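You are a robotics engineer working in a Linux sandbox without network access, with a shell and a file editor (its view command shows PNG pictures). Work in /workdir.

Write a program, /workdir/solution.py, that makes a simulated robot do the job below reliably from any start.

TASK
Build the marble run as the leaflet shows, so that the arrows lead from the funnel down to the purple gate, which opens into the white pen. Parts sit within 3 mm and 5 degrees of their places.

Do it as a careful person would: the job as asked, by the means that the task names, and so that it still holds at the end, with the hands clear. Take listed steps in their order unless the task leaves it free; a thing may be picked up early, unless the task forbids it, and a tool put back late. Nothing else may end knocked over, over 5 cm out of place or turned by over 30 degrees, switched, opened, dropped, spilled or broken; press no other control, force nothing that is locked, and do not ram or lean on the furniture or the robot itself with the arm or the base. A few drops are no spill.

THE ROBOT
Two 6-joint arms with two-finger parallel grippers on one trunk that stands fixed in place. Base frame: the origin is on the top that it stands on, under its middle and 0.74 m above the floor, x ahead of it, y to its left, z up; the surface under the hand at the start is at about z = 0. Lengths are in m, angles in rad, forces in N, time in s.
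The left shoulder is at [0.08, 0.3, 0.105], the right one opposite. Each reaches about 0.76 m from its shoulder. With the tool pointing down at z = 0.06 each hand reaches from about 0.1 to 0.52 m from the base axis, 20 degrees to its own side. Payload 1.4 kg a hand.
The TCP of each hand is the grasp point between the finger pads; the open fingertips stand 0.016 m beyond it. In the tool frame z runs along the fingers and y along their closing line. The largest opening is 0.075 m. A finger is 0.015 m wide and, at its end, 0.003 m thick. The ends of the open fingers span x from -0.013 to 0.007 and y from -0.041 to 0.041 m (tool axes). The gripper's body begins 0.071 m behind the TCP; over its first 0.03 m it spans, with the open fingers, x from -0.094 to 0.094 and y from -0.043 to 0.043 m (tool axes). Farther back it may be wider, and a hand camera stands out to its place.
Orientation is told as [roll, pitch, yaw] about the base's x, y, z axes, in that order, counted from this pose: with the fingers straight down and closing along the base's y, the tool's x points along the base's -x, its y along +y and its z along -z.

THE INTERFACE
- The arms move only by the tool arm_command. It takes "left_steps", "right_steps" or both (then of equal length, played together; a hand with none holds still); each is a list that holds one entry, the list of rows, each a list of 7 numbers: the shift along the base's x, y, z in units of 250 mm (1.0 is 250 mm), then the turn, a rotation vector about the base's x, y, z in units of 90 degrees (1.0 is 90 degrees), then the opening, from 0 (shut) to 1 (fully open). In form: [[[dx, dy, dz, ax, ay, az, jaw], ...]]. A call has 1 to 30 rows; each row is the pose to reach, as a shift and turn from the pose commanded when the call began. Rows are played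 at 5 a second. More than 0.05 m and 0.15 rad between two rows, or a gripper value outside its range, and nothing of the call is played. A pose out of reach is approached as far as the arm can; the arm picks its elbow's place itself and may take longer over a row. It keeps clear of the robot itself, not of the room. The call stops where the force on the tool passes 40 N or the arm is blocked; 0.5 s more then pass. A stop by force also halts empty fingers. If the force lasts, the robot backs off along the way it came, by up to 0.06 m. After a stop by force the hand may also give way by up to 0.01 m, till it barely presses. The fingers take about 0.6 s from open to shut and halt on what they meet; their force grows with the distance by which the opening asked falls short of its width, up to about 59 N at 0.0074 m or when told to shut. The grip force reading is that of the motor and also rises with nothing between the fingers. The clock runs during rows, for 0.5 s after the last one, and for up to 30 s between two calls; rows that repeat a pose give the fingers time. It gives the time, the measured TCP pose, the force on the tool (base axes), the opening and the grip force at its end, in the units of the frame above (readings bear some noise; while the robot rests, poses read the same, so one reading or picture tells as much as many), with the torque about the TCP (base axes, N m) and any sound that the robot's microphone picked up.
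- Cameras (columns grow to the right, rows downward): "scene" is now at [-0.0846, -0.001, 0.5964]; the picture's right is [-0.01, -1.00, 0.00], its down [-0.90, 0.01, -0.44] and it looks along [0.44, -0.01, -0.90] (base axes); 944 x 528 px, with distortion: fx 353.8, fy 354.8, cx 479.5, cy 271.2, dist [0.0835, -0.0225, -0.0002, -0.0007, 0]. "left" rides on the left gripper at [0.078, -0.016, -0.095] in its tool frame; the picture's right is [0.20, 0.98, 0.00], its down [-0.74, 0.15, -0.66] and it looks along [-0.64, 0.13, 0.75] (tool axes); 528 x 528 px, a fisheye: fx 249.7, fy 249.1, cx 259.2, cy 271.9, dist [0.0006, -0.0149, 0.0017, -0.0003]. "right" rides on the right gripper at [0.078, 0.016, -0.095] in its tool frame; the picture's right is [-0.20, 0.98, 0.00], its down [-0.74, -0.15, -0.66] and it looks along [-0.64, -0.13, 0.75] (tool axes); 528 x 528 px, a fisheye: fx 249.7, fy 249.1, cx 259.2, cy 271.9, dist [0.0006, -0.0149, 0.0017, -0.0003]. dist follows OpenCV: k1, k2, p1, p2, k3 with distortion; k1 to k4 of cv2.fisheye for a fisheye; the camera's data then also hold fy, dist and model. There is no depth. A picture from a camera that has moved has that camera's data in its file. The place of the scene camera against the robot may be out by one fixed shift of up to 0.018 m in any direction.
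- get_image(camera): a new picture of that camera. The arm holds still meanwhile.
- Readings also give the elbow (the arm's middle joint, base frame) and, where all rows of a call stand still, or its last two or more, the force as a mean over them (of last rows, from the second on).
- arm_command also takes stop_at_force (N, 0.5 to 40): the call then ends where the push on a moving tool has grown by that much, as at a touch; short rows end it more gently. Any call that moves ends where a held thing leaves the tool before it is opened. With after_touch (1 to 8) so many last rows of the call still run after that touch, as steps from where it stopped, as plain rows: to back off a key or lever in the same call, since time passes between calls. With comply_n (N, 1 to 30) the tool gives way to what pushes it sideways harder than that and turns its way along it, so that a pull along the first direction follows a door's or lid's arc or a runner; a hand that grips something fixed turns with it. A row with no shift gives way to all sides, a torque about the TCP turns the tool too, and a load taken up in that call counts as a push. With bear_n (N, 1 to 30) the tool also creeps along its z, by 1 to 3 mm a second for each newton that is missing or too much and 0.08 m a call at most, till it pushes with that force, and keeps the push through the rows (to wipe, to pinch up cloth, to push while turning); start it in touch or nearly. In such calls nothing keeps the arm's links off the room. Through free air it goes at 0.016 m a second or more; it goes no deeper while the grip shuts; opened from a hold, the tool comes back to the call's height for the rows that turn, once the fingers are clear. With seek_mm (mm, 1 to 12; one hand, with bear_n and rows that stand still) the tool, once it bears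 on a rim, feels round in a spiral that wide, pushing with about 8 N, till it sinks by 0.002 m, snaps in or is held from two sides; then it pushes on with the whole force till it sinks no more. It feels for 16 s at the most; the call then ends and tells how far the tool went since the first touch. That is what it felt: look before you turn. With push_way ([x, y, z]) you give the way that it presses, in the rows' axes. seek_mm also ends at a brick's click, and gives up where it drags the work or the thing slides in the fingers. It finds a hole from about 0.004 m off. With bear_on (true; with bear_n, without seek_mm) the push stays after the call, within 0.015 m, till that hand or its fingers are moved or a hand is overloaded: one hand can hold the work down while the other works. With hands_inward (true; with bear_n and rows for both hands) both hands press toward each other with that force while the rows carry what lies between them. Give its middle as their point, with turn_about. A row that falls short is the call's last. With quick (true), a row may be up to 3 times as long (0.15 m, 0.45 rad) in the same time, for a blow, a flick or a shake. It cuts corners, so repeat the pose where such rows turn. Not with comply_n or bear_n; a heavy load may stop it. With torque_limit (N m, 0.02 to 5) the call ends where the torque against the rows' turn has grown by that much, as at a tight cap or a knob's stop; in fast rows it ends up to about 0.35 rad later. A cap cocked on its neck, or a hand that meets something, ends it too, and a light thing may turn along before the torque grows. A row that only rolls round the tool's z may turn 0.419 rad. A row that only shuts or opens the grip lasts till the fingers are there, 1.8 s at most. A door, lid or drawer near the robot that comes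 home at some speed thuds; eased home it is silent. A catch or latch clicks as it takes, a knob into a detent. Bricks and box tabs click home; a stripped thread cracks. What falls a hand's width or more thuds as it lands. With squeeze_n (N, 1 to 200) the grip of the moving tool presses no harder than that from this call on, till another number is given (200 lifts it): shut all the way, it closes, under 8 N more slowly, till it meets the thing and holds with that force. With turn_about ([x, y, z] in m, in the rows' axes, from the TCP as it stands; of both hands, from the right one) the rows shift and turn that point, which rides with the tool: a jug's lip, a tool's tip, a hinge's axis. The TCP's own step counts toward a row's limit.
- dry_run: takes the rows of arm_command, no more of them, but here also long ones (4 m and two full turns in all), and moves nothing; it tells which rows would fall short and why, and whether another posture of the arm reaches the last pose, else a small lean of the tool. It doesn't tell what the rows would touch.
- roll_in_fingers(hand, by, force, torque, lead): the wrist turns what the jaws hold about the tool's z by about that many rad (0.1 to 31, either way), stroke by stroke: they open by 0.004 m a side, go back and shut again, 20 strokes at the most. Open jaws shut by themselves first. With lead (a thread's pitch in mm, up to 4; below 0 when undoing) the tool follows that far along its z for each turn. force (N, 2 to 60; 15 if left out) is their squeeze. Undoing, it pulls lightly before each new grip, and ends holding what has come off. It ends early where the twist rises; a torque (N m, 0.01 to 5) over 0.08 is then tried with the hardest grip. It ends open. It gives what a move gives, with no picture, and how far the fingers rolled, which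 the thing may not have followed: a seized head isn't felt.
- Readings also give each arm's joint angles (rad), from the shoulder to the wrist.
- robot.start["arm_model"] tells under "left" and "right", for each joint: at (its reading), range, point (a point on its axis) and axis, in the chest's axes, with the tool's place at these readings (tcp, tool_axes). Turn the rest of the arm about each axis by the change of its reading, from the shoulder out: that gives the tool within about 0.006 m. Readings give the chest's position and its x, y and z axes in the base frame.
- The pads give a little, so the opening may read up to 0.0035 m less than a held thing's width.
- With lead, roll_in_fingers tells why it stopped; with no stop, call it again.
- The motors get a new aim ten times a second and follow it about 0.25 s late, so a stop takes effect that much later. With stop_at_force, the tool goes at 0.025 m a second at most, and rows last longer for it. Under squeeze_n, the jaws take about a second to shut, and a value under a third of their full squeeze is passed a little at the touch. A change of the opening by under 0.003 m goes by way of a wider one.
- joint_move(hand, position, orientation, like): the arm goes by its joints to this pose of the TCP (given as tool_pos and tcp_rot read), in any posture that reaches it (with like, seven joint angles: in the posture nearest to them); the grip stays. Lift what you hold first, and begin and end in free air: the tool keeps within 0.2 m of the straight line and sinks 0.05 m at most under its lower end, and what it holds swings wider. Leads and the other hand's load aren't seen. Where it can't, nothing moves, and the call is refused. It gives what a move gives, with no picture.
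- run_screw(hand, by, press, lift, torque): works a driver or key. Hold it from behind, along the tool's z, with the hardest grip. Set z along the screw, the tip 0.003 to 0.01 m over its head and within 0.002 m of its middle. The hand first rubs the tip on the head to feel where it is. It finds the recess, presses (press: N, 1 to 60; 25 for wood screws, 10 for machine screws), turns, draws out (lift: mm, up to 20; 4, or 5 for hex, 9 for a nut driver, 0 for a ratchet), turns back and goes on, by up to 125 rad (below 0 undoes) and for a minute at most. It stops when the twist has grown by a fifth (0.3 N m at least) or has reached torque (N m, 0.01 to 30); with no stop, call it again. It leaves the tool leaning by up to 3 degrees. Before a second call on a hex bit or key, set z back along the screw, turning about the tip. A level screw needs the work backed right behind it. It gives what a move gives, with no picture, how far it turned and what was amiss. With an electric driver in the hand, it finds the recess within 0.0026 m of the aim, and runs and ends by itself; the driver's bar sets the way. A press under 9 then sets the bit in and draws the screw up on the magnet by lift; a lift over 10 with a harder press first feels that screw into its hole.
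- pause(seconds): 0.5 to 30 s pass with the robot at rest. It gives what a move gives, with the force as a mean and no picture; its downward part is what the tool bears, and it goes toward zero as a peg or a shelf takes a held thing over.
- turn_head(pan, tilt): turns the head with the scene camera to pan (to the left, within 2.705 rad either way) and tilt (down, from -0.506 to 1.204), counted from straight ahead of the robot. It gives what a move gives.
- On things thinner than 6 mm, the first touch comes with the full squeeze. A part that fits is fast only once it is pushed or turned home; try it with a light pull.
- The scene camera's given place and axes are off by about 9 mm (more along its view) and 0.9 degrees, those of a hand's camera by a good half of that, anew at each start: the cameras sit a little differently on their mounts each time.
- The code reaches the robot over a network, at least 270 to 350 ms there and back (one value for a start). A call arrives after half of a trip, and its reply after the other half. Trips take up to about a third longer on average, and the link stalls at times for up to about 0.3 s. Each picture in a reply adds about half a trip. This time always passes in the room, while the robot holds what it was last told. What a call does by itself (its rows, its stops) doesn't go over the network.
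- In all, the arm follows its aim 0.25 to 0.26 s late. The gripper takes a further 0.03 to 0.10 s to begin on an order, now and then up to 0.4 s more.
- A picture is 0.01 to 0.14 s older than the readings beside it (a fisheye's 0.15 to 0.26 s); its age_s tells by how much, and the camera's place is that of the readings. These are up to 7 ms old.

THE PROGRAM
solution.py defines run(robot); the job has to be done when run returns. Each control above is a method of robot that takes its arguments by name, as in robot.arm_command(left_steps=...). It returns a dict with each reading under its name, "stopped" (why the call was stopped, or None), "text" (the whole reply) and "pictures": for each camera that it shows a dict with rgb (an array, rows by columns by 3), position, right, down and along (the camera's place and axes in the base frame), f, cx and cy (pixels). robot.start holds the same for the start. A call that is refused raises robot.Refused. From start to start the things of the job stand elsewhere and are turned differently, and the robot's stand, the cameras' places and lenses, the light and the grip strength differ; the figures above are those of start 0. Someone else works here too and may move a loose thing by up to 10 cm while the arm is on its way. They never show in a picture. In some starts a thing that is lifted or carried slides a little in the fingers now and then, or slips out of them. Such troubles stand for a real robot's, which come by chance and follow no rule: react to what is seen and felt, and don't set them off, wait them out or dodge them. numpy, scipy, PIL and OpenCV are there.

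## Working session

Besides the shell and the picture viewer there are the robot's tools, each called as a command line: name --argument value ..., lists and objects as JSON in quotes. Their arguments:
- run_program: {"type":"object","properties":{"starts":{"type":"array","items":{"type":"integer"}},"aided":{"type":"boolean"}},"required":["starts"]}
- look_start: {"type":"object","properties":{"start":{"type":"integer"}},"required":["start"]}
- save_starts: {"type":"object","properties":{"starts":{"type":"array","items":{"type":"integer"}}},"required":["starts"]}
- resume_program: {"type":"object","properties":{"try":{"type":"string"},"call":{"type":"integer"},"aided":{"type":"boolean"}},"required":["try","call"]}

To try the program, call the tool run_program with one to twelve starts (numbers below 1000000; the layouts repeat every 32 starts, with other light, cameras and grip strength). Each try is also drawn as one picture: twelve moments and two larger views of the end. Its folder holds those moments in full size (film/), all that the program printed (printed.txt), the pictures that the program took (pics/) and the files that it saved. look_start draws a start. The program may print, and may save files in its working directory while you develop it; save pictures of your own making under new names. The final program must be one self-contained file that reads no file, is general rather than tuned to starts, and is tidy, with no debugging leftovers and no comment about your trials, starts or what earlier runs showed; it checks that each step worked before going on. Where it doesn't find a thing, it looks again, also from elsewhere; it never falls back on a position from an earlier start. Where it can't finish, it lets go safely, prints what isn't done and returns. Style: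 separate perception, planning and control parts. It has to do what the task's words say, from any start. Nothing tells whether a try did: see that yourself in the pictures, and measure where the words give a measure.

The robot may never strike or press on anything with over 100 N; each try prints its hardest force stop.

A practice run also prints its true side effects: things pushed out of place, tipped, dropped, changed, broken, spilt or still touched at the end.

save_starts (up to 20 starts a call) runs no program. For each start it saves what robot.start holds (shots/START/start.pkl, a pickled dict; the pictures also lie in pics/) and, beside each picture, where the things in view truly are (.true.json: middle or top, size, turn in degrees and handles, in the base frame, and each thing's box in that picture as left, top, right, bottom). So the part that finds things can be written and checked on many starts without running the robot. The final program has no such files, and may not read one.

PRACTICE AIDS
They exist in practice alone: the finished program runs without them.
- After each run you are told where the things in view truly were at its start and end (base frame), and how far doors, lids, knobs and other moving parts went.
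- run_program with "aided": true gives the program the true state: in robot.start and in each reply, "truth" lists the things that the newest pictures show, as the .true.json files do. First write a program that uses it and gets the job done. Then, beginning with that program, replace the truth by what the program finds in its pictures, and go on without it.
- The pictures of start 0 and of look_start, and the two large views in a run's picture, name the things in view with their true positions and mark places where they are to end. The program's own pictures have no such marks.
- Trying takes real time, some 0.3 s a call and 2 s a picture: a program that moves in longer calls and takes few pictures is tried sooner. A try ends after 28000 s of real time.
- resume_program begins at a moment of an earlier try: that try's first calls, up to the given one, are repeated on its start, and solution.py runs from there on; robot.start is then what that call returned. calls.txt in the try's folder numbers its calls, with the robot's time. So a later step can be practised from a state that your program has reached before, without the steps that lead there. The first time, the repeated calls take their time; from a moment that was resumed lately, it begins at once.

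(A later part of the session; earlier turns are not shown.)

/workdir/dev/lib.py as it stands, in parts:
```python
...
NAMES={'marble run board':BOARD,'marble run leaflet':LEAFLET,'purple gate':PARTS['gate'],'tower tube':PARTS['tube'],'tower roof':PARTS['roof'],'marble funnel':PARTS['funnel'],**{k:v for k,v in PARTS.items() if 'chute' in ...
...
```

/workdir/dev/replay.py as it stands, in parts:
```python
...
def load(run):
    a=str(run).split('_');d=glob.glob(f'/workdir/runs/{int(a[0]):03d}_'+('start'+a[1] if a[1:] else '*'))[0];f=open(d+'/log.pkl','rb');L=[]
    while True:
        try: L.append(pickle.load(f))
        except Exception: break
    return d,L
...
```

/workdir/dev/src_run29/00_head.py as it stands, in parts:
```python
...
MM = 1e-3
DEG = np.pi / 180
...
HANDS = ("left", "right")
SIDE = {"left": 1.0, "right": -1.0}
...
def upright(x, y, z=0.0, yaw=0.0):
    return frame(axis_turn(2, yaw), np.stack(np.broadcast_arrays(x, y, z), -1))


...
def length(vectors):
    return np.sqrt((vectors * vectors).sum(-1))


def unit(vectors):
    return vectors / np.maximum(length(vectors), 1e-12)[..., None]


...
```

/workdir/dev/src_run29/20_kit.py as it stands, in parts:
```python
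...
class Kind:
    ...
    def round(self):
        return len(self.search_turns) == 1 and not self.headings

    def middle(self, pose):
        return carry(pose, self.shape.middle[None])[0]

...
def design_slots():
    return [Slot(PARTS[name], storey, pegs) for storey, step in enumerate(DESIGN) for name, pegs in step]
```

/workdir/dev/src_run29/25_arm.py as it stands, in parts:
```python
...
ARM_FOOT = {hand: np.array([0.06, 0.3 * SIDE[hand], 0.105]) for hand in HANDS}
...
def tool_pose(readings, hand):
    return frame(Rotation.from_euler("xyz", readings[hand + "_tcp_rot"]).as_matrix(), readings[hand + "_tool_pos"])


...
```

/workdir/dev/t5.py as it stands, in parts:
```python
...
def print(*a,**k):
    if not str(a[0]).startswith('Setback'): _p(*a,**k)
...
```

```bash
cd /workdir/dev; cat an15.py; cat t5.py; cat replay.py; ls /workdir/runs | head -50; cat ed.py
```

```text
"""drift of the seated parts from their nominal places, from the aided runs' truth"""
from replay import *
rows=[]
for d in sorted(glob.glob('/workdir/runs/0[12]*')):
    n=d.split('/')[-1].replace('_start','_')
    if not os.path.exists(d+'/log.pkl') or 'is built' not in open(d+'/printed.txt').read(): continue
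    _,L=load(n);T=[o['truth'] for _,_,o in L if o.get('truth')]
    if not T: continue
    T=T[-1];b=[t for t in T if 'board' in t['name']][0];B=upright(*b['centre'][:2],0,b['yaw']*DEG);out=[]
    for s in design_slots():
        P=B@s.on_board;c=s.kind.middle(P);t=min([t for t in T if NAMES.get(t['name']) is s.kind],key=lambda t:length(c-t['centre']),default=None)
        out.append((np.array(t['centre'])-c)[:2]/MM if t else [np.nan]*2)
    out=np.array(out);out[length(out)>10]=np.nan;rows.append(out);print(n,length(out).round(1),'top',out[-3:].round(1).tolist())
rows=np.array(rows);print(np.nanmean(rows,0).T,np.nanstd(rows,0).T)
"""t5.py RUN lo hi: timeline of arm moves, looks and setbacks"""
from replay import *
if os.environ.get("X"): exec(open("/workdir/dev/"+os.environ["X"]).read())
import builtins
run,lo,hi=sys.argv[1],int(sys.argv[2]),int(sys.argv[3]);D='-d' in sys.argv
r=Fake(run);job=Job(r);w=job.world;play=Arm._play
def who(): 
    f=[];k=2
    while len(f)<2:
        n=sys._getframe(k).f_code.co_name;k+=1
        if n not in('follow','straight','reach','look','p2','fit2','travel'): f.append(n)
        if n=='run': break
    return '/'.join(f)
def p2(self,aims):
    try: play(self,aims)
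    finally:
        if r.i>=lo and r.i<=hi and '-l' not in sys.argv:
            h=self.hand;o=self.readings
            print(r.i,h.name[0],who(),len(aims),'P',h.pose[:3,3]/MM,'F',np.round(o[h.name+'_force']),'q',h.joints.round(2).tolist() if '-q' in sys.argv else '','w%.1f'%(h.width/MM),o['stopped'] or '',[l[:200] for l in o['text'].split('\n') if any(x in l for x in('sound','heard','reach','meet','thud'))] or '')
    if r.i>hi: raise End
Arm._play=p2
fit=World.fit
def fit2(self,s):
    if r.i>hi: raise End
    fit(self,s)
    if r.i>=lo:
        cam=[k for k,v in w.cameras.items() if v is s.camera][0]
        if cam!='scene':
            near=sorted([t for t in s.shown if s.shown[t]>0],key=lambda t:length(t.pose[:3,3]-s.camera.parent.pose[:3,3]))[:2]
            e={t:(d,y) for t,d,y in errors(w,r.truth,near)}
            print(r.i,'  look',who(),' '.join(f"{t.kind.name[:3]}:{s.support[t]:.2f}/{s.shown[t]}"+(f"{e[t][0]}{e[t][1]:.0f}" if t in e else '') for t in near))
        else: print(r.i,'  scene',len(w.things),' '.join(f"{t.kind.name[:3]}:{s.support[t]:.2f}/{s.shown[t]}" for t in s.shown if s.support[t]<.5 and s.shown[t]>5))
        if D: cv2.imwrite(f'/workdir/v/r{r.i}.jpg',draw(w,s,2))
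    return s
World.fit=fit2
nm=Planner.next_move
def nm2(self,slots):
    m=nm(self,slots)
    if r.i>=lo and m: print(r.i,'MOVE',m.hand.name,m.thing.kind.name,m.thing.pose[:3,3]/MM,'->',m.slot or (None if m.goal is None else m.goal[:3,3]/MM),'tilt %.0f cost %.1f'%(np.arctan2(m.grasp[2,0],m.grasp[2,2])/DEG,m.cost))
    return m
Planner.next_move=nm2
si=Setback.__init__
def si2(self,*a): si(self,*a);builtins.print(r.i,'SETBACK',*a)
Setback.__init__=si2
_p=print
def print(*a,**k):
    if not str(a[0]).startswith('Setback'): _p(*a,**k)
np.set_printoptions(precision=1)
try: job.run()
except End as e: print('end',e)
"""replay.py RUN [first last] [-d]: runs the current code on a try's recorded replies."""
from lib import *
class End(BaseException): pass
def load(run):
    a=str(run).split('_');d=glob.glob(f'/workdir/runs/{int(a[0]):03d}_'+('start'+a[1] if a[1:] else '*'))[0];f=open(d+'/log.pkl','rb');L=[]
    while True:
        try: L.append(pickle.load(f))
        except Exception: break
    return d,L
class Fake:
    class Refused(Exception): pass
    def __init__(s,run):
        s.d,s.L=load(run);s.i=0;s.files=sorted((f for f in glob.glob(s.d+'/pics/*.png') if '/000_' not in f),key=lambda f:int(f.split('/')[-1].split('_')[0]))
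        s.start=s.L[0][2];s.truth=s.start.get('truth')
        for c,p in s.start['pictures'].items(): p['rgb']=cv2.imread(f'{s.d}/pics/000_{c}.png')[...,::-1]
    def __getattr__(s,name):
        def call(**k):
            s.i+=1
            if s.i>=len(s.L): raise End('log ends')
            n,kk,o=s.L[s.i]
            if n!=name or k.get('camera')!=kk.get('camera'): raise End(f'diverges at {s.i}: {name} vs {n}')
            if 'refused' in o: raise s.Refused(o['refused'])
            if n=='get_image': o=dict(o);o['pictures']={k['camera']:dict(o['pictures'][k['camera']],rgb=cv2.imread(s.files.pop(0))[...,::-1])}
            s.truth=o.get('truth',s.truth);s.out=o
            return o
        return call
def errors(w,truth,things):
    out=[]
    for t in things:
        c=[x for x in truth or [] if NAMES.get(x['name']) is t.kind]
        if not c or t.kind is LEAFLET: continue
        mid=carry(t.pose,t.kind.shape.middle[None])[0];x=min(c,key=lambda x:length(mid-x['centre']));d=(mid-x['centre'])/MM
        if length(d)<40: out.append((t,d,wrap(yaw_of(t.pose)-x['yaw']*DEG)/DEG))
    return out
if __name__=='__main__':
    a=[x for x in sys.argv[1:] if x[0]!='-'];r=Fake(a[0]);lo,hi=(int(a[1]),int(a[2])) if len(a)>2 else (0,9999);job=Job(r);w=job.world
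    fit=World.fit
    def fit2(self,sight):
        if r.i>hi: raise End('done')
        t0=time.time();fit(self,sight)
        if r.i>=lo:
            cam=[k for k,v in w.cameras.items() if v is sight.camera][0];who=sys._getframe(2).f_code.co_name
            E=errors(w,r.truth,[t for t in w.things if sight.shown.get(t,0)>12])
            near=sorted([t for t in sight.shown if sight.shown[t]>12],key=lambda t:length(t.pose[:3,3]-(sight.camera.parent.pose if cam!='scene' else sight.camera.pose)[:3,3]))
            e={t:(d,y) for t,d,y in E}
            txt=' '.join(f"{t.kind.name[:3]}:{sight.support[t]:.2f}"+(f"{e[t][0].round(1)}"+(f"{e[t][1]:.0f}" if not t.kind.round else '') if t in e else '') for t in near[:2 if cam!='scene' else 0])
            weak=' '.join(f"{t.kind.name[:3]}:{sight.support[t]:.2f}" for t in near[2 if cam!='scene' else 0:] if sight.support[t]<.55)
            print(r.i,cam[0],who[:9],txt,'| n',len(near),'err',np.mean([d for _,d,_ in E],0).round(1) if E else '',('weak '+weak) if weak else '')
            if '-d' in sys.argv: cv2.imwrite(f'/workdir/v/r{r.i}.jpg',draw(w,sight,2))
        return sight
    World.fit=fit2
    jh=World.judge_heading
    def jh2(self,s,t):
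        m=jh(self,s,t)
        if r.i>=lo: print('   heading',t.kind.name,round(m),t.heading_known,(t.doubt[5]/DEG).round(1))
        return m
    World.judge_heading=jh2
    try: job.run()
    except End as e: print(e)
    except Setback as e: print('Setback',r.i,e)
002_start1
004_start0
005_start0
006_start0
007_start14
007_start30
007_start5
008_start1
009_start0
010_start0
010_start5
011_start0
012_start0
012_start5
013_start0
014_start0
014_start37
015_start0
016_start0
016_start2
016_start3
016_start5
016_start6
016_start7
017_start7
018_start24
019_start1
019_start11
019_start15
019_start23
019_start24
019_start4
019_start8
019_start9
020_start24
021_start24
022_start24
023_start5
023_start7
024_start10
024_start11
024_start13
024_start20
024_start24
024_start25
025_start44
025_start46
025_start48
025_start49
025_start50
def sub(p,*pairs):
    p='/workdir/dev/src/'+[f for f in __import__('os').listdir('/workdir/dev/src') if f.startswith(p)][0];s=open(p).read()
    for a,b in zip(pairs[::2],pairs[1::2]):
        if isinstance(a,tuple):
            i=s.index(a[0]);j=s.index(a[1],i) if a[1] else len(s);s=s[:i]+b+s[j:]
        else:
            assert a in s,a
            s=s.replace(a,b)
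    open(p,'w').write(s)
```

```bash
cd /workdir/dev; cat src/50_plan.py
```

```text
# ======================================================================================
# Planning
# ======================================================================================

TILTS = np.arange(-50, 61, 10) * DEG  # about the closing line; positive lowers the camera
FLAT_TILTS = np.r_[70:181:10, -170:-59:10] * DEG  # for parts that lie, and for far slots high up
AROUND = np.arange(24) * 15 * DEG


def grasp_pose(yaw, tilt, height, along=0.0):
    """A hand pose in a thing's axes, with the pads' middle on the thing's middle line."""
    return upright(along, 0, height, yaw) @ frame(axis_turn(1, -np.asarray(tilt))) @ frame(place=(0, 0, PAD))


def tip_depth(tilt):
    """How far the fingertips' lower corner lies under the pads' middle."""
    return 9.8 * MM * np.cos(tilt) + 6.2 * MM * abs(np.sin(tilt))


@dataclass(frozen=True)
class Way:
    """How a hand comes to a part and leaves it."""
    spare: float        # opening beyond the part's width
    back: float         # straight run along the hand's axis
    table_lift: float   # straight rise of the part over the table
    tower_lift: float   # and over its slot
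    cost: float

    def opening(self, width):
        return min(width + self.spare, FULL_OPENING)

    def entry(self, hold):
        return hold @ frame(place=(0, 0, self.back))

    def lift(self, on_tower):
        return (self.tower_lift if on_tower else self.table_lift) * UP


WAYS = (Way(30 * MM, 60 * MM, 55 * MM, 34 * MM, 0.0), Way(30 * MM, 28 * MM, 15 * MM, 19 * MM, 1.5),
        Way(14 * MM, 28 * MM, 15 * MM, 19 * MM, 3.0))


@dataclass
class Grasps:
    """Ways to hold a kind of part. Those in one row differ only by a turn that the part does not show."""
    poses: np.ndarray
    widths: np.ndarray
    costs: np.ndarray
    makeshift: np.ndarray  # at the very top: from any side, but less good for pressing the part home

    @classmethod
    def of(cls, kind):
        if kind.round:
            firm = [(AROUND, 0, 0)]
        elif len(kind.sockets) == 2:
            firm = [([yaw], along * MM, abs(along) / 30) for yaw in (0, np.pi) for along in (0, -18, 18)]
        else:
            firm = [([(yaw + aside) * DEG], 0, 0.7 * (yaw == 0) + (aside / 45) ** 2)
                    for yaw in (0, 180) for aside in (-40, -20, 0, 20, 40)]
        rows = [(grasp_pose(np.array(yaws), tilt, kind.grip_height, along), kind.grip_width, cost, False, tilt)
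                for yaws, along, cost in firm for tilt in (*TILTS, 45 * DEG, *FLAT_TILTS)]
        rows += [(grasp_pose(yaws, tilt, kind.top_grip_floor + tip_depth(tilt), along), kind.top_grip_width, 3.0, True, tilt)
                 for yaws in ([AROUND] if kind.round else AROUND[:, None]) for along in kind.sockets
                 for tilt in (*TILTS, *FLAT_TILTS[:3])]
        part = Room([(kind.blocks, np.eye(4))])
        poses, widths, costs, makeshift, tilts = map(np.array, zip(*(row for row in rows if cls.fits(part, row[0][0], row[1]))))
        return cls(poses, widths, costs + 1.5 * (tilts - 15 * DEG) ** 2, makeshift)

    @staticmethod
    def fits(part, pose, width):
        """Whether a hand at that pose touches the part with nothing but its pads, even if it is a little off."""
        fingers = finger_balls(width)
        balls = np.r_[HAND_BALLS, [NOMINAL_CAMERA_BALL], fingers[fingers[:, 0] > 50 * MM]]
        skin = carry(pose, np.concatenate([FINGERS[side].points[::2] + [0, side * (width / 2 + MM), 0] for side in (1, -1)]))
        skin = np.concatenate([skin + error * np.cross(pose[:3, 1], UP) - 1.5 * MM * UP for error in (-5 * MM, 5 * MM)])
        return part.gaps(carry(pose, balls[:, :3]), balls[:, 3]).min() > 5 * MM and part.gaps(skin).min() > -MM / 2

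    def __getitem__(self, rows):
        return Grasps(*(column[rows] for column in vars(self).values()))


@dataclass
class Move:
    """One carry: a hand takes a thing with a grasp and sets it down at goal, in a slot or on the table.

    With no goal, any free place on the table will do.
    """
    hand: Hand
    thing: Thing
    grasp: np.ndarray
    width: float
    goal: np.ndarray
    slot: Slot
    cost: float


def by_cost(move):
    return move.cost


def cheapest(moves):
    return min((move for move in moves if np.isfinite(move.cost)), key=by_cost, default=None)


class Planner:
    RELAY_COST = 3.0      # of setting a part down and taking it anew
    MAKESHIFT_COST = 7.0  # of seating a part with a makeshift grasp
    PERCH_COST = 12.0     # of using the tower to set a part down in passing
    STILL_FALLEN_COST = 9.0  # of a carry after which a part still lies
    SHUT_IN_COST = 6.0    # a part that will cost more to take is moved while that is easy
    LEEWAY = 0.8          # the share of the reserves that a plan may use up if there is no other
    LYING_LEANS = np.array([90, 112, 135]) * DEG
    PATH_MARGINS = (28 * MM, 16 * MM, 8 * MM)
    LEVERS = np.array([0.45, 0.45, 0.35, 0.25, 0.2, 0.12])  # travel of the hand per rad of each joint

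    def __init__(self, world):
        self.world = world
        self.grasps = {kind: Grasps.of(kind) for kind in PARTS.values()}
        self.keep_out = {name: Room([([block], np.eye(4)) for block in keep_out(SIDE[name])]) for name in HANDS}
        self.failures = []  # hand and pose of grasps that did not work
        self.outlooks = {}  # part: where it was, and what it will cost to take it there when its last slot is due

    def room(self, hand, *but, storeys=0):
        """What a hand must keep clear of, with the other arm parked, and with so many storeys taken as built."""
        room = Room([(thing.kind.blocks, thing.pose) for thing in self.world.things
                     if thing not in but and not isinstance(thing.parent, Hand)]
                    + [(slot.kind.blocks, self.world.board.pose @ slot.on_board) for slot in design_slots() if slot.storey < storeys])
        for block in ROBOT_BLOCKS:
            room.add([block])
        for other in self.world.hands.values():
            if other is not hand:
                room.add([(x, y, 0, 0, r, z - r, z + r) for x, y, z, r in other.balls(PARKED, FULL_OPENING) / MM])
                room.add([(80, 300 * SIDE[other.name], 0, 0, 45, 60, 250)])
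        return room

    def clearance(self, hand, joints, opening, room, load=None, table_allowance=0.0):
        """The least gap to the room, the table, the walls at its sides, the upper arm and the keep-out."""
        balls = hand.balls(joints, opening, load)
        centres, radii = balls[..., :3], balls[..., 3]
        right, left = self.world.table_y
        gaps = np.minimum.reduce([room.gaps(centres, radii), centres[..., 1] - radii - right,
                                  left + 0.15 - centres[..., 1] - radii,
                                  centres[..., 2] - radii + table_allowance * (radii < 6 * MM)])
        shoulder, elbow = (hand.links(joints)[..., joint, None, :3, 3] for joint in (1, 2))
        reach, way = centres[..., len(ARM_BALLS):, :] - shoulder, elbow - shoulder
        share = np.clip((reach * way).sum(-1) / (way * way).sum(-1), 0, 1)
        own = length(reach - share[..., None] * way) - radii[..., len(ARM_BALLS):] - UPPER_ARM_RADIUS
        fingers = finger_balls(opening)
        barred = self.keep_out[hand.name].gaps(carry(hand.read_pose(joints), fingers[:, :3]), fingers[:, 3])
        return np.minimum.reduce([gaps.min(-1), own.min(-1), barred.min(-1) + 2 * MM])

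    @staticmethod
    def posture_cost(joints, leeway=0.0):
        """Grows near the joints' limits, at full stretch and with a wrist bent aside; inf beyond."""
        margin = np.minimum(joints - JOINT_LOW, JOINT_HIGH - joints).min(-1)
        elbow, aside, roll = joints[..., 2], joints[..., 4], joints[..., 5]
        cost = 2.5 * ramp(margin, 0.25, 0.05) ** 2 + 3 * ramp(elbow, -0.6, -1.15) ** 2 + 0.8 * aside ** 2 + 0.08 * roll ** 2
        within = (margin > 0.06 - 0.04 * leeway) & (elbow > -1.15 - 0.08 * leeway) & (np.abs(aside) < 1.1 + 0.1 * leeway)
        return np.where(within, cost, np.inf)

    def _rate_way(self, hand, holds, width, way, on_tower, room, leeway):
        entries = way.entry(holds)
        joints = hand.solve(np.stack([holds, (holds + entries) / 2, entries, shifted(holds, way.lift(on_tower))]))
        costs = self.posture_cost(joints, leeway).max(0) + way.cost
        usable = np.isfinite(costs)
        if usable.any():
            gaps = self.clearance(hand, joints[:, usable], way.opening(width), room, table_allowance=13 * MM).min(0)
            costs[usable] += np.where(gaps > (2 - 2.5 * leeway) * MM, 5 * ramp(gaps, 18 * MM, 2 * MM) ** 2, np.inf)
        return costs

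    def rate(self, hand, holds, width, on_tower, room, leeway=0.0):
        """The cost of each hand pose as a place to take or leave a part, and the best of the WAYS there.

        Plans keep some reserve to the limits; a leeway of 1 gives it up.
        """
        costs, ways = np.full(holds.shape[:-2], np.inf), np.zeros(holds.shape[:-2], int)
        least = np.where(lean_of(holds) < 85 * DEG, self.posture_cost(hand.solve(holds), leeway), np.inf)
        for index, way in enumerate(WAYS):
            worth = least + way.cost < costs
            if worth.any():
                trial = self._rate_way(hand, holds[worth], width, way, on_tower, room, leeway)
                ways[worth] = np.where(trial < costs[worth], index, ways[worth])
                costs[worth] = np.minimum(trial, costs[worth])
        for failed in (pose for failed_hand, pose in self.failures if failed_hand is hand):
            alike = ramp(np.abs(holds[..., :3, :3] - failed[:3, :3]).max((-1, -2)), 1.0, 0.0)
            costs += (length(holds[..., :3, 3] - failed[:3, 3]) < 25 * MM) * (0.7 + 2.0 * alike)
        return costs, ways

    def best_hold(self, hand, thing, holds, width, on_tower):
        """Of some hand poses at a part, the best with its way, or None; the first is preferred."""
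        costs, ways = self.rate(hand, holds, width, on_tower, self.room(hand, thing), leeway=1.0)
        best = (costs + 0.4 * (np.arange(len(costs)) > 0)).argmin()
        return (holds[best], WAYS[ways[best]]) if np.isfinite(costs[best]) else None

    def _stations(self, thing, grasps, poses, leeway, room_of=None, storeys=0):
        """Costs (part's poses, hands, rows, columns) of holding a part with these grasps at these poses."""
        costs = np.full((len(poses), len(HANDS), *grasps.poses.shape[:2]), np.inf)
        on_tower = poses[:, 2, 3] > FIRST_FOOT / 2
        for side, hand in enumerate(self.world.hands.values()):
            room = self.room(hand, *(room_of or [thing]), storeys=storeys)
            for width, high in itertools.product(set(grasps.widths), set(on_tower)):
                rows, places = np.flatnonzero(grasps.widths == width), np.flatnonzero(on_tower == high)
                for batch in np.array_split(places, 1 + len(places) * len(rows) * costs.shape[3] // 6000):
                    holds = poses[batch, None, None] @ grasps.poses[rows]
                    costs[batch[:, None], side, rows] = self.rate(hand, holds, width, high, room, leeway)[0]
        return costs + grasps.costs[:, None] / 2

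    def _free_spots(self, thing, count):
        """Poses on the table, clear of everything else, where a part may be set down in passing."""
        kind, (right, left), random = thing.kind, self.world.table_y, np.random.default_rng(len(self.failures))
        x, y, turn = np.array(list(itertools.product(
            np.arange(0.12, 0.5, 0.04), np.arange(max(right + 0.12, -0.6), min(left - 0.12, 0.6), 0.04),
            [0] if kind.round else AROUND[::2]))).T
        spots = upright(x, y, 0, random.choice(AROUND, len(x)) if kind.round else turn)
        skin = kind.shape.points[::len(kind.shape.points) // 40]
        gaps = self.room(self.world.hands["left"], thing).gaps(carry(spots, skin)).min(1)
        costs = 2 * ramp(gaps, 45 * MM, 15 * MM)
        order = np.argsort(costs + 2.5 * np.abs(y) + random.uniform(0, 1, len(spots)))
        order = order[gaps[order] > 15 * MM][:count]
        return spots[order], costs[order]

    def _move(self, thing, grasps, take, leave, goals, slots, further):
        """The best carry, from the costs of taking, of leaving at each goal and of what follows there."""
        total = take.min(-1) + leave.min(-1) + further[:, None, None]
        goal, side, row = np.unravel_index(total.argmin(), total.shape)
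        grasp = grasps.poses[row, take[side, row].argmin()]
        end = goals[goal] @ grasps.poses[row, leave[goal, side, row].argmin()] @ inverse(grasp)
        return Move(self.world.hands[HANDS[side]], thing, grasp, grasps.widths[row], end, slots[goal], total.min())

    def _ends(self, thing, slot, leeway):
        grasps, goal = self.grasps[thing.kind], self.world.board.pose @ slot.on_board
        take, leave = self._stations(thing, grasps, np.array([thing.pose, goal]), leeway)
        return grasps, goal, take, leave + self.MAKESHIFT_COST * grasps.makeshift[:, None]

    def _direct(self, thing, slot, leeway):
        grasps, goal, take, leave = self._ends(thing, slot, leeway)
        return self._move(thing, grasps, take, leave[None], [goal], [slot], np.zeros(1))

    def _relayed(self, thing, slot, perches, leeway):
        """The best carry to a spot from which the part gets to the slot in one or two more.

        Perches are free spigots: there the hand can lie flatter than on the table.
        """
        grasps, _, take, leave = self._ends(thing, slot, leeway)
        jitter, rows = np.random.default_rng(0).uniform(0, 2, len(grasps.costs)), set(np.argsort(grasps.costs)[:6])
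        for costs in (*take.min(-1), *leave.min(-1)):
            rows |= {row for row in np.argsort(costs + jitter)[:20] if np.isfinite(costs[row])}
        rows = sorted(rows)
        grasps, take, leave = grasps[rows], take[:, rows], leave[:, rows]
        spots, costs = self._free_spots(thing, 50 if thing.kind.round else 220)
        slots = [None] * len(spots) + perches
        spots = np.array([*spots, *(self.world.board.pose @ perch.on_board for perch in perches)])
        costs = self.RELAY_COST + np.r_[costs, [self.PERCH_COST] * len(perches)]
        at_spots = self._stations(thing, grasps, spots, leeway)
        between = at_spots.min(-1)
        at_once = costs + (between + leave.min(-1)).min((1, 2))
        onward = np.minimum(leave.min(-1), (between + at_once[:, None, None]).min(0))
        return self._move(thing, grasps, take, at_spots, spots, slots, costs + (between + onward).min((1, 2)))

    def _pickups(self, thing, poses, leeway):
        """Costs of taking a part at these poses to stand it on the table; a hold from the side won't right it."""
        grasps = self.grasps[thing.kind]
        slant = lean_of(grasps.poses) - thing.kind.righting_lean
        awkward = ramp(slant, 20 * DEG, 50 * DEG) + self.STILL_FALLEN_COST * np.digitize(slant, (50 * DEG, 120 * DEG))
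        fallen = thing.kind.lies(poses)[:, None, None, None]
        return self._stations(thing, grasps, poses, leeway) + grasps.costs[:, None] / 2 + fallen * awkward

    def _removal(self, thing, leeway):
        """The best way to pick a part up that is only to be set down upright on a free place."""
        grasps, take = self.grasps[thing.kind], self._pickups(thing, thing.pose[None], leeway)[0]
        side, row, column = np.unravel_index(take.argmin(), take.shape)
        return Move(self.world.hands[HANDS[side]], thing, grasps.poses[row, column], grasps.widths[row], None, None, take.min())

    def _clearings(self, thing, leeway):
        """Carries that take away a loose neighbour, if the part can be grasped without its neighbours."""
        grasps, loose = self.grasps[thing.kind], self.world.loose_parts()
        take = self._stations(thing, grasps, thing.pose[None], leeway, loose)[0]
        side, row, column = np.unravel_index(take.argmin(), take.shape)
        if np.isinf(take.min()):
            return []
        hand = self.world.hands[HANDS[side]]
        balls = hand.balls(hand.solve(thing.pose @ grasps.poses[row, column]), FULL_OPENING)
        return [self._removal(other, leeway) for other in loose if other is not thing
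                and Room([(other.kind.blocks, other.pose)]).gaps(balls[:, :3], balls[:, 3]).min() < 10 * MM]

    def _endangered(self, loose):
        """Parts that are easy to take now but that the growing tower would shut in."""
        for thing in loose:
            if thing not in self.outlooks or length(thing.pose[:3, 3] - self.outlooks[thing][0]) > 15 * MM:
                due = max(slot.storey for slot in design_slots() if slot.kind is thing.kind)
                costs = self._stations(thing, self.grasps[thing.kind], thing.pose[None], 0.0, loose, due + 1)
                self.outlooks[thing] = thing.pose[:3, 3], costs.min()
        return [thing for thing in loose if self.outlooks[thing][1] > self.SHUT_IN_COST
                and self._removal(thing, self.LEEWAY).cost < min(self.outlooks[thing][1], 20) - self.RELAY_COST]

    def _toward(self, slot, things, perches, leeway):
        """The best carry of one of these things toward a slot, or None."""
        fallen = [thing for thing in things if thing.fallen]
        things = [thing for thing in things if not thing.fallen]
        moves = [self._removal(thing, leeway) for thing in fallen] + [self._direct(thing, slot, leeway) for thing in things]
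        if min(map(by_cost, moves), default=0) > self.RELAY_COST + 2.5:
            easiest = sorted(things, key=lambda thing: self._removal(thing, leeway).cost)[:2]
            moves += [self._relayed(thing, slot, perches, leeway) for thing in easiest]
        return cheapest(moves)

    def _next(self, slots, leeway):
        world, loose = self.world, self.world.loose_parts()
        ahead = Room([(slot.kind.blocks, world.board.pose @ slot.on_board) for slot in slots])
        in_the_way = [thing for thing in loose if ahead.gaps(carry(thing.pose, thing.kind.shape.points)).min() < 8 * MM]
        in_the_way, moves = in_the_way or self._endangered(loose)[:1], []
        for slot in slots:
            perches = [Slot(slot.kind, other.storey, other.pegs) for other in slots
                       if other is not slot and other.storey and len(other.pegs) == len(slot.pegs) == 1 and not in_the_way]
            things = [thing for thing in in_the_way or loose if thing.kind is slot.kind]
            moves += filter(None, [self._toward(slot, things, perches, leeway)])
        if in_the_way:
            return cheapest(moves if len(in_the_way) == 1 else []) or cheapest(self._removal(thing, leeway) for thing in in_the_way)
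        return cheapest(move for move in moves if move.slot not in (None, *slots)) or cheapest(moves)

    def next_move(self, slots):
        """The best carry toward filling one of the slots, or None. One that needs a perch goes first."""
        wanted = [thing for thing in self.world.loose_parts() if thing.kind in [slot.kind for slot in slots]]
        for leeway in (0.0, self.LEEWAY):
            if move := (self._next(slots, leeway)
                        or cheapest(move for thing in wanted for move in self._clearings(thing, leeway))):
                return move
        return None

    def unloading(self, hand, thing):
        """The carry that sets a held part down on the table, or None.

        If the hold does not allow it upright, it is set down so that it tips upright, or else on its side.
        """
        kind, grasp, width, room = thing.kind, inverse(thing.local), hand.width + PAD_GIVE, self.room(hand, thing, storeys=len(DESIGN))
        spots, spot_costs = self._free_spots(thing, 400)
        rolls = axis_turn(2, AROUND if len(kind.sockets) == 1 else (0, np.pi))
        leans = (0, 0.6 * kind.righting_lean, kind.righting_lean, *self.LYING_LEANS)
        for turns in [axis_turn(0, lean) @ rolls for lean in leans] + [thing.local[None, :3, :3]]:
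            rests = np.array([kind.resting(turn) for turn in turns])
            rests = rests[lean_of(rests @ grasp) < 62 * DEG]
            goals = spots[:, None] @ rests[::1 if kind.round else 1 + len(rests) // 6]
            costs = spot_costs[:, None] + self.rate(hand, goals @ grasp, width, False, room, 0.5)[0]
            costs += 0.4 * np.nan_to_num(length(hand.solve(goals @ grasp) - hand.joints))
            if np.isfinite(costs).any():
                best = np.argsort(costs, None)[:min(30, np.isfinite(costs).sum())]
                goals, costs = goals.reshape(-1, 4, 4)[best], costs.ravel()[best]
                if kind.lies(goals[0]):
                    costs = costs + np.minimum(self._pickups(thing, goals, 0.0).min((1, 2, 3)), 50)
                return Move(hand, thing, grasp, width, goals[costs.argmin()], None, costs.min())
        return None

    def vantage(self, hand, point, distance, margin, shunned):
        """Joints from which the hand's camera sees a point, if possible not from the shunned places; or None."""
        yaw, tilt, back, aside = np.array(list(itertools.product(
            AROUND, np.arange(-40, 61, 10) * DEG, distance * np.array([1, 1.4, 2, 3]), (0, -1, 1)))).T
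        poses = frame(place=point) @ grasp_pose(yaw, tilt, 0.0) @ upright(-0.15 * back, aside * (0.07 + 0.4 * back), back)
        joints = hand.solve(poses)
        costs = self.posture_cost(joints) + back / distance + (tilt + 10 * DEG) ** 2 + 1.5 * np.abs(aside)
        usable = np.isfinite(costs)
        costs[usable] += np.where(self.clearance(hand, joints[usable], FULL_OPENING, self.room(hand)) > margin, 0, np.inf)
        sides = unit((poses @ hand.camera.local)[:, :3, 3] - point)
        for eye in shunned:
            costs += 4 * ramp(length(sides - unit(eye - point)), 0.8, 0.0)
        return joints[costs.argmin()] if np.isfinite(costs.min()) else None

    def route(self, hand, goal, opening, load=None):
        """Rows of joints that lead the arm to goal clear of everything; or None."""
        room = self.room(hand, load)
        ends = np.array([hand.joints, goal])
        end_gaps, end_places = self.clearance(hand, ends, opening, room, load), hand.links(ends)[:, -1, :3, 3]

        def leg(start, end):
            joints = np.linspace(start, end, 2 + int(np.abs(end - start) @ self.LEVERS / 0.008))
            from_ends = length(hand.links(joints)[:, -1, None, :3, 3] - end_places)
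            return joints, self.clearance(hand, joints, opening, room, load), (end_gaps + 0.15 * from_ends).min(1)

        nodes = self._waypoints(hand, ends)
        nodes = np.r_[ends, nodes[self.clearance(hand, nodes, opening, room, load) > np.minimum(end_gaps.min(), 0.02)]]
        legs = {}
        for margin in self.PATH_MARGINS:
            lengths = length((nodes[:, None] - nodes) * self.LEVERS) + 0.05
            for _ in range(700):
                previous = dijkstra(lengths, indices=1, return_predecessors=True)[1]
                if previous[0] < 0:
                    break
                path = [0]
                while path[-1] != 1:
                    path.append(previous[path[-1]])
                for pair in zip(path, path[1:]):
                    if pair not in legs:
                        legs[pair] = leg(*nodes[list(pair)])
                    _, gaps, at_hand = legs[pair]
                    if (gaps < np.minimum(margin, at_hand) - 3 * MM).any():
                        lengths[pair] = lengths[pair[::-1]] = 0
                        break
                else:
                    return np.concatenate([self._paced(hand, *legs[pair][:2]) for pair in zip(path, path[1:])])
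        return None

    def _waypoints(self, hand, ends):
        """Postures above the two ends, beside them, between them and scattered about."""
        poses = hand.links(ends)[:, -1]
        raised = [hand.solve(shifted(poses, height * UP)) for height in (0.04, 0.09, 0.16)]
        raised += [hand.solve(poses @ frame(place=(0, 0, back))) for back in (0.05, 0.11)]
        raised += [ends + share * (PARKED - ends) * [0, 1, 1, 1, 1, 0] for share in (0.15, 0.3, 0.55, 1.0)]
        random = np.random.default_rng(0)
        between = ends[0] + random.uniform(0, 1, (50, 1)) * (ends[1] - ends[0])
        between += random.uniform(0, 0.7, (50, 1)) * (PARKED - between) * [0, 1, 1, 1, 1, 0] + random.normal(0, 0.15, (50, 6))
        swung = [postures + [swing, 0, 0, 0, 0, 0] for postures in (ends, raised[0], raised[-1]) for swing in (-0.5, -0.2, 0.2, 0.5)]
        nodes = np.concatenate(raised + swung + [np.mean(raised, 1), between, [PARKED]])
        return nodes[np.minimum(nodes - JOINT_LOW, JOINT_HIGH - nodes).min(1) > 0.03]

    def _paced(self, hand, joints, gaps):
        """Thins a leg out to rows: short ones near things and at its ends, where the lagging arm cuts corners."""
        poses = hand.links(joints)[:, -1]
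        travel = length(np.diff(carry(poses, MM * np.array([[0, 0, 0], [-90, 0, 90], [90, 0, 90]])), axis=0)).max(1)
        turn = Rotation.from_matrix(poses[1:, :3, :3] @ np.swapaxes(poses[:-1, :3, :3], 1, 2)).magnitude()
        done = np.cumsum(travel)
        stride = np.minimum.reduce([0.010 + 0.6 * np.maximum(gaps[1:], 0), 0.016 + 0.7 * np.minimum(done, done[-1] - done)])
        time = np.r_[0, np.cumsum(np.maximum(travel / np.minimum(stride, 0.044), turn / 0.13) + 1e-9)]
        shares = np.interp(np.linspace(0, time[-1], 2 + int(time[-1]))[1:], time, np.linspace(0, 1, len(joints)))
        return joints[0] + shares[:, None] * (joints[-1] - joints[0])
```

```bash
cd /workdir/dev; time python3 an15.py 2>&1 | tail -32; cat > an16.py <<'E'
"""timeline of seated parts' offsets from nominal (truth)"""
from replay import *
n=sys.argv[1];_,L=load(n);prev=None
for i,(name,k,o) in enumerate(L):
    T=o.get('truth')
    if name!='get_image' or not T: continue
    bb=[t for t in T if 'board' in t['name']]
    if not bb: continue
    b=bb[0];B=upright(*b['centre'][:2],0,b['yaw']*DEG);out=[]
    for s in design_slots():
        P=B@s.on_board;c=s.kind.middle(P);t=min([t for t in T if NAMES.get(t['name']) is s.kind],key=lambda t:length(c-t['centre']),default=None)
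        d=(np.array(t['centre'])-c)/MM if t else np.full(3,99)
        out.append('%4.1f,%4.1f%s'%(d[0],d[1],'^' if d[2]>1 else ' ') if length(d)<6 else ' '*10)
    s='|'.join(out)
    if s!=prev: print(i,k['camera'][0],s,np.round(np.array(b['centre'][:2])/MM,1),b['yaw'])
    prev=s
E
python3 an16.py 25_44
```

```text
016_2 [0.2 0.8 0.3 0.3 0.8 0.4 0.5 0.8 0.3 0.3 0.8 0.8 0.5 0.3] top [[0.2, 0.8], [0.5, -0.2], [0.1, 0.3]]
016_5 [0.7 0.7 0.7 0.3 0.7 0.5 1.1 0.8 0.7 1.6 0.7 0.7 1.1 0.7] top [[-0.5, -0.6], [-1.0, -0.4], [-0.5, -0.5]]
016_6 [0.8 1.6 0.3 1.6 1.6 1.2 0.9 1.7 1.2 1.6 1.2 1.2 1.9 2.1] top [[-1.2, 0.0], [-1.9, -0.0], [-2.1, 0.3]]
019_1 [0.4 1.1 0.7 0.7 1.1 1.1 1.3 1.  0.4 0.7 1.1 1.1 1.  0.4] top [[-0.9, 0.6], [-1.0, 0.1], [-0.3, 0.3]]
019_15 [0.5 0.4 0.8 0.3 1.  1.  0.1 0.5 0.6 0.3 1.  1.  1.  0.6] top [[-0.4, -0.9], [1.0, -0.1], [-0.5, 0.4]]
019_23 [0.6 1.3 0.7 0.9 1.3 0.6 1.2 0.3 0.7 0.6 0.5 0.5 1.2 1.5] top [[-0.5, -0.2], [1.0, 0.7], [-0.5, 1.4]]
019_4 [0.4 1.6 1.2 1.3 1.6 1.7 1.9 2.2 1.7 2.2 2.6 2.6 2.2 1.7] top [[-2.5, 0.7], [-1.9, 1.1], [-1.2, 1.2]]
019_8 [0.8 0.7 0.7 1.  0.7 1.1 0.6 1.  0.7 1.2 1.5 1.5 1.1 0.7] top [[-1.4, 0.5], [-0.5, 1.0], [-0.4, 0.5]]
019_9 [0.8 1.4 0.8 1.2 1.4 1.4 1.8 1.7 1.7 2.2 2.3 2.3 1.8 1.7] top [[-2.3, 0.5], [-1.8, -0.1], [-1.6, 0.6]]
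024_10 [0.5 0.9 0.6 1.1 0.9 1.  0.2 1.4 0.6 0.8 1.7 1.7 1.1 0.6] top [[-0.7, 1.5], [-0.2, 1.1], [-0.4, 0.4]]
024_11 [0.5 1.  0.9 1.2 1.  1.4 1.  1.2 1.4 1.2 2.2 2.2 1.  2.2] top [[-1.1, -2.0], [-0.7, -0.6], [-1.1, -1.9]]
024_13 [0.3 0.4 0.1 0.6 0.6 0.8 0.3 0.7 0.1 0.6 0.4 0.4 1.2 0.1] top [[0.4, -0.0], [0.2, 1.2], [-0.0, -0.1]]
024_20 [0.8 0.7 0.7 0.3 0.7 0.5 0.6 0.8 0.7 0.3 0.7 1.6 1.1 0.7] top [[0.5, 1.5], [0.5, 1.0], [-0.5, 0.5]]
024_24 [0.2 1.2 1.2 1.2 0.7 1.6 0.3 0.7 1.5 1.6 1.2 1.2 1.2 1.5] top [[-1.0, -0.7], [-0.3, 1.2], [-1.2, 0.9]]
024_25 [0.9 0.5 0.7 0.6 0.9 0.6 0.7 0.8 1.5 1.6 1.9 1.9 1.7 1.5] top [[-1.8, -0.5], [-1.7, -0.0], [-1.4, -0.5]]
025_44 [0.5 0.5 1.  0.6 0.5 1.2 1.  1.5 1.6 1.9 1.9 1.9 2.  1.6] top [[-1.2, -1.5], [-2.0, -0.2], [-1.2, -1.0]]
025_46 [1.3 1.4 0.5 1.3 1.4 1.8 1.1 1.7 1.4 1.4 1.4 1.4 2.1 1.4] top [[-0.4, 1.3], [0.1, 2.1], [0.4, 1.4]]
025_49 [0.9 0.5 0.8 1.3 0.5 0.8 0.8 1.4 1.6 2.2 1.8 1.8 1.8 1.6] top [[-1.1, -1.5], [-1.7, -0.7], [-1.5, -0.5]]
025_50 [0.8 0.7 0.7 1.2 0.7 0.5 0.6 1.  0.7 1.2 0.7 0.7 1.1 1.5] top [[-0.4, 0.5], [-0.5, 1.0], [-1.4, 0.5]]
025_51 [1.1 0.5 0.6 0.8 0.5 1.3 1.2 1.5 1.5 1.8 1.5 1.5 2.2 2.4] top [[-1.4, -0.3], [-2.2, -0.0], [-2.4, -0.5]]
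025_53 [0.4 0.9 1.7 0.8 0.9 1.3 1.3 1.8 1.7 1.8 2.2 2.2 2.2 1.7] top [[-1.9, 1.0], [-2.1, 0.8], [-1.5, 0.7]]
025_54 [0.8 0.4 1.  0.5 0.4 1.1 0.9 1.2 1.  1.9 1.8 1.8 1.3 1.8] top [[-1.4, -1.1], [-0.9, -1.0], [-1.7, -0.7]]
026_28 [1.  0.5 0.8 0.3 0.5 0.5 1.4 0.7 1.2 1.1 1.1 1.1 1.4 1.2] top [[0.5, 0.9], [-0.7, 1.2], [-0.8, 0.9]]
[[-0.35 -0.42 -0.31 -0.58 -0.46 -0.66 -0.56 -0.69 -0.78 -0.93 -0.89 -0.89 -0.78 -0.96]
 [ 0.09  0.03  0.07  0.14  0.07  0.25  0.13  0.19  0.2   0.14 -0.01  0.03  0.4   0.2 ]] [[0.35 0.55 0.51 0.53 0.51 0.52 0.69 0.71 0.55 0.83 0.81 0.81 0.98 0.7 ]
 [0.51 0.64 0.56 0.48 0.66 0.66 0.47 0.72 0.65 0.72 0.92 0.97 0.77 0.8 ]]
8 s           |          |          |          |          |          |          |          |          |          |          |          |          |           [ 261. -110.] -7.0
26 r           |-0.2,-0.5 |          |          |          |          |          |          |          |          |          |          |          |           [ 261. -110.] -7.0
48 r           |-0.2,-0.5 |-0.2,-0.0 |          |          |          |          |          |          |          |          |          |          |           [ 261. -110.] -7.0
52 r           |-0.2,-0.5 |-0.2,-1.0 |          |          |          |          |          |          |          |          |          |          |           [ 261. -110.] -7.0
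68 r -0.5, 0.2 |-0.2,-0.5 |-0.2,-1.0 |          |          |          |          |          |          |          |          |          |          |           [ 261. -110.] -7.0
104 l -0.5, 0.2 |-0.2,-0.5 |-0.2,-1.0 |          |-0.2,-0.5 |          |          |          |          |          |          |          |          |           [ 261. -110.] -7.0
108 l -0.5, 0.2 |-0.2, 0.5 |-0.2,-1.0 |          |-0.2,-0.5 |          |          |          |          |          |          |          |          |           [ 261. -110.] -7.0
128 r -0.5,-0.8 |-0.2, 0.5 |-0.2,-1.0 |-0.6,-1.1 |-0.2,-0.5 |          |          |          |          |          |          |          |          |           [ 261. -110.] -7.0
132 r -0.5, 0.2 |-0.2, 0.5 |-0.2,-1.0 |-0.6,-1.1 |-0.2,-0.5 |          |          |          |          |          |          |          |          |           [ 261. -110.] -7.0
162 r -0.5, 0.2 |-0.2, 0.5 |-0.2,-1.0 |-0.6,-1.1 |-0.2,-0.5 |          |-1.0,-0.2 |          |          |          |          |          |          |           [ 261. -110.] -7.0
201 r -0.5, 0.2 |-0.2, 0.5 |-0.2,-1.0 |-0.6,-0.1 |-0.2,-0.5 |-0.2,-0.2 |-1.0,-0.2 |          |          |          |          |          |          |           [ 261. -110.] -7.0
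228 l -0.5, 0.2 |-0.2, 0.5 |-0.2,-1.0 |-0.6,-0.1 |-0.2,-0.5 |-0.2,-0.2 |-1.0,-0.2 |          |-1.2,-1.0 |          |          |          |          |           [ 261. -110.] -7.0
250 r -0.5, 0.2 |-0.2, 0.5 |-0.2,-1.0 |-0.6,-0.1 |-0.2,-0.5 |-1.2,-0.2 |-1.0,-0.2 |-1.6,-0.3 |-1.2,-1.0 |          |          |          |          |           [ 261. -110.] -7.0
276 r -0.5, 0.2 |-0.2, 0.5 |-0.2,-1.0 |-0.6,-0.1 |-0.2,-0.5 |-1.2,-0.2 |-1.0,-0.2 |-1.6,-1.3 |-1.2,-1.0 |          |-1.2,-0.5 |          |          |           [ 261. -110.] -7.0
280 r -0.5, 0.2 |-0.2, 0.5 |-0.2,-1.0 |-0.6,-0.1 |-0.2,-0.5 |-1.2,-0.2 |-1.0,-0.2 |-1.6,-1.3 |-1.2,-1.0 |          |-1.2,-1.5 |          |          |           [ 261. -110.] -7.0
315 r -0.5, 0.2 |-0.2, 0.5 |-0.2,-1.0 |-0.6,-0.1 |-0.2,-0.5 |-1.2,-0.2 |-1.0,-0.2 |-1.6,-1.3 |-1.2,-1.0 |-1.6,-1.1 |-1.2,-1.5 |          |          |           [ 261. -110.] -7.0
336 r -0.5, 0.2 |-0.2, 0.5 |-0.2,-1.0 |-0.6,-0.1 |-0.2,-0.5 |-1.2,-0.2 |-1.0,-0.2 |-1.6,-1.3 |-1.2,-1.0 |-1.6,-1.1 |-1.2,-1.5 |          |          |-1.2,-1.0  [ 261. -110.] -7.0
357 r -0.5, 0.2 |-0.2,-0.5 |-0.2,-1.0 |-0.6,-0.1 |-0.2,-0.5 |-1.2,-1.2 |-1.0,-0.2 |-0.6,-1.3 |-1.2,-1.0 |-1.6,-1.1 |-1.2,-1.5 |-1.2,-1.5 |          |-1.2,-1.0  [ 261. -110.] -7.0
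361 r -0.5, 0.2 |-0.2,-0.5 |-0.2,-1.0 |-0.6,-0.1 |-0.2,-0.5 |-1.2,-0.2 |-1.0,-0.2 |-0.6,-1.3 |-1.2,-1.0 |-1.6,-1.1 |-1.2,-1.5 |-1.2,-1.5 |          |-1.2,-1.0  [ 261. -110.] -7.0
395 r -0.5, 0.2 |-0.2,-0.5 |-0.2,-1.0 |-0.6,-0.1 |-0.2,-0.5 |-1.2,-0.2 |-1.0,-0.2 |-0.6,-1.3 |-1.2,-1.0 |-1.6,-1.1 |-1.2,-1.5 |-1.2,-1.5 |-1.0,-0.2 |-1.2,-1.0  [ 261. -110.] -7.0
399 r -0.5, 0.2 |-0.2,-0.5 |-0.2,-1.0 |-0.6,-0.1 |-0.2,-0.5 |-1.2,-0.2 |-1.0,-0.2 |-0.6,-1.3 |-1.2,-1.0 |-1.6,-1.1 |-1.2,-1.5 |-1.2,-1.5 |-2.0,-0.2 |-1.2,-1.0  [ 261. -110.] -7.0
real	0m1.295s
user	0m1.180s
sys	0m0.089s
```

```bash
cd /workdir/dev; cat > an17.py <<'E'
"""regress per-spigot offsets on the seating hand's directions"""
from replay import *
R=[]
for d in sorted(glob.glob('/workdir/runs/0[12]*')):
    n=d.split('/')[-1].replace('_start','_')
    if not os.path.exists(d+'/log.pkl') or 'is built' not in open(d+'/printed.txt').read(): continue
    _,L=load(n);TT=[(i,o['truth']) for i,(nm,_,o) in enumerate(L) if o.get('truth') and nm=='get_image']
    if not TT: continue
    S=design_slots();off={};hand={}
    def offs(T):
        bb=[t for t in T if 'board' in t['name']]
        if not bb: return {}
        b=bb[0];B=upright(*b['centre'][:2],0,b['yaw']*DEG);out={}
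        for s in S:
            P=B@s.on_board;c=s.kind.middle(P);t=min([t for t in T if NAMES.get(t['name']) is s.kind],key=lambda t:length(c-t['centre']),default=None)
            if t and length(np.array(t['centre'])-c)<3.5*MM: out[s]=((np.array(t['centre'])-c)[:2]/MM,c)
        return out
    for i,T in TT:
        for s,(o,c) in offs(T).items():
            off.setdefault(s,[]).append(o)
            if s not in hand:
                r=L[i][2];h=min(HANDS,key=lambda h:length(np.array(r[h+'_tool_pos'])-c))
                P=tool_pose(r,h);hand[s]=(h,P,c)
    m={s:np.mean(v[1:] or v,0) for s,v in off.items()}
    for s in S:
        if s not in m: continue
        below=[o for o in S if o.storey==s.storey-1 and set(o.pegs)&set(s.pegs)]
        if any(b not in m for b in below): continue
        inc=m[s]-(np.mean([m[b] for b in below],0) if below else 0)
        h,P,c=hand[s];rad=unit((c-ARM_FOOT[h])[:2]);hy=unit(P[:2,1]);hx=np.array([hy[1],-hy[0]])
        R.append((s.storey,len(s.pegs),SIDE[h],*inc,*rad,*hx,np.arctan2(P[2,0],P[2,2])/DEG,*(np.mean([m[b] for b in below],0) if below else (0,0))))
R=np.array(R);print(len(R))
def reg(R,name):
    inc,rad,hx,bel=R[:,3:5],R[:,5:7],R[:,7:9],R[:,10:12];perp=lambda v:np.c_[-v[:,1],v[:,0]]
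    A=np.stack([rad,perp(rad)*R[:,2:3],hx,perp(hx)*R[:,2:3],bel],-1).reshape(-1,5);y=inc.ravel()
    c,*_=np.linalg.lstsq(A,y,rcond=None);res=y-A@c;se=res.std()*np.sqrt(np.diag(np.linalg.pinv(A.T@A)))
    print(name,len(R),'mean',inc.mean(0).round(2),'coef rad,tan,hx,hy,below',c.round(2),'se',se.round(2),'res',res.std().round(2))
reg(R,'all');reg(R[R[:,0]==0],'s0');reg(R[R[:,0]>0],'s>0');reg(R[(R[:,0]>0)&(R[:,1]==2)],'chute');reg(R[(R[:,0]>0)&(R[:,1]==1)],'round')
reg(R[R[:,2]>0],'left');reg(R[R[:,2]<0],'right')
E
python3 an17.py
```

```text
Traceback (most recent call last):
  File "/workdir/dev/an17.py", line 22, in <module>
    r=L[i][2];h=min(HANDS,key=lambda h:length(np.array(r[h+'_tool_pos'])-c))
                ~~~^^^^^^^^^^^^^^^^^^^^^^^^^^^^^^^^^^^^^^^^^^^^^^^^^^^^^^^^^
  File "/workdir/dev/an17.py", line 22, in <lambda>
    r=L[i][2];h=min(HANDS,key=lambda h:length(np.array(r[h+'_tool_pos'])-c))
                                                       ~^^^^^^^^^^^^^^^
KeyError: 'left_tool_pos'
```

```bash
cd /workdir/dev; sed -i "s/r=L\[i\]\[2\];h=min/r=[o for _,_,o in L[:i] if 'left_tool_pos' in o][-1];h=min/" an17.py; python3 an17.py
```

```text
322
all 322 mean [-0.16  0.04] coef rad,tan,hx,hy,below [-0.18 -0.09  0.08  0.04 -0.02] se [0.05 0.05 0.05 0.05 0.03] res 0.42
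s0 69 mean [-0.33  0.05] coef rad,tan,hx,hy,below [-0.23 -0.19  0.04  0.04  0.  ] se [0.11 0.11 0.11 0.11 0.  ] res 0.52
s>0 253 mean [-0.11  0.04] coef rad,tan,hx,hy,below [-0.14 -0.05  0.07  0.03  0.  ] se [0.06 0.05 0.05 0.05 0.03] res 0.39
chute 92 mean [-0.1   0.03] coef rad,tan,hx,hy,below [-0.09 -0.01  0.03  0.    0.05] se [0.07 0.06 0.06 0.06 0.05] res 0.35
round 161 mean [-0.11  0.04] coef rad,tan,hx,hy,below [-0.28 -0.18  0.22  0.15 -0.01] se [0.13 0.13 0.13 0.13 0.03] res 0.41
left 160 mean [-0.16  0.05] coef rad,tan,hx,hy,below [-0.22 -0.02  0.07 -0.02 -0.07] se [0.07 0.07 0.07 0.07 0.04] res 0.41
right 162 mean [-0.16  0.03] coef rad,tan,hx,hy,below [-0.16 -0.15  0.09  0.09  0.02] se [0.07 0.07 0.07 0.07 0.04] res 0.43
```

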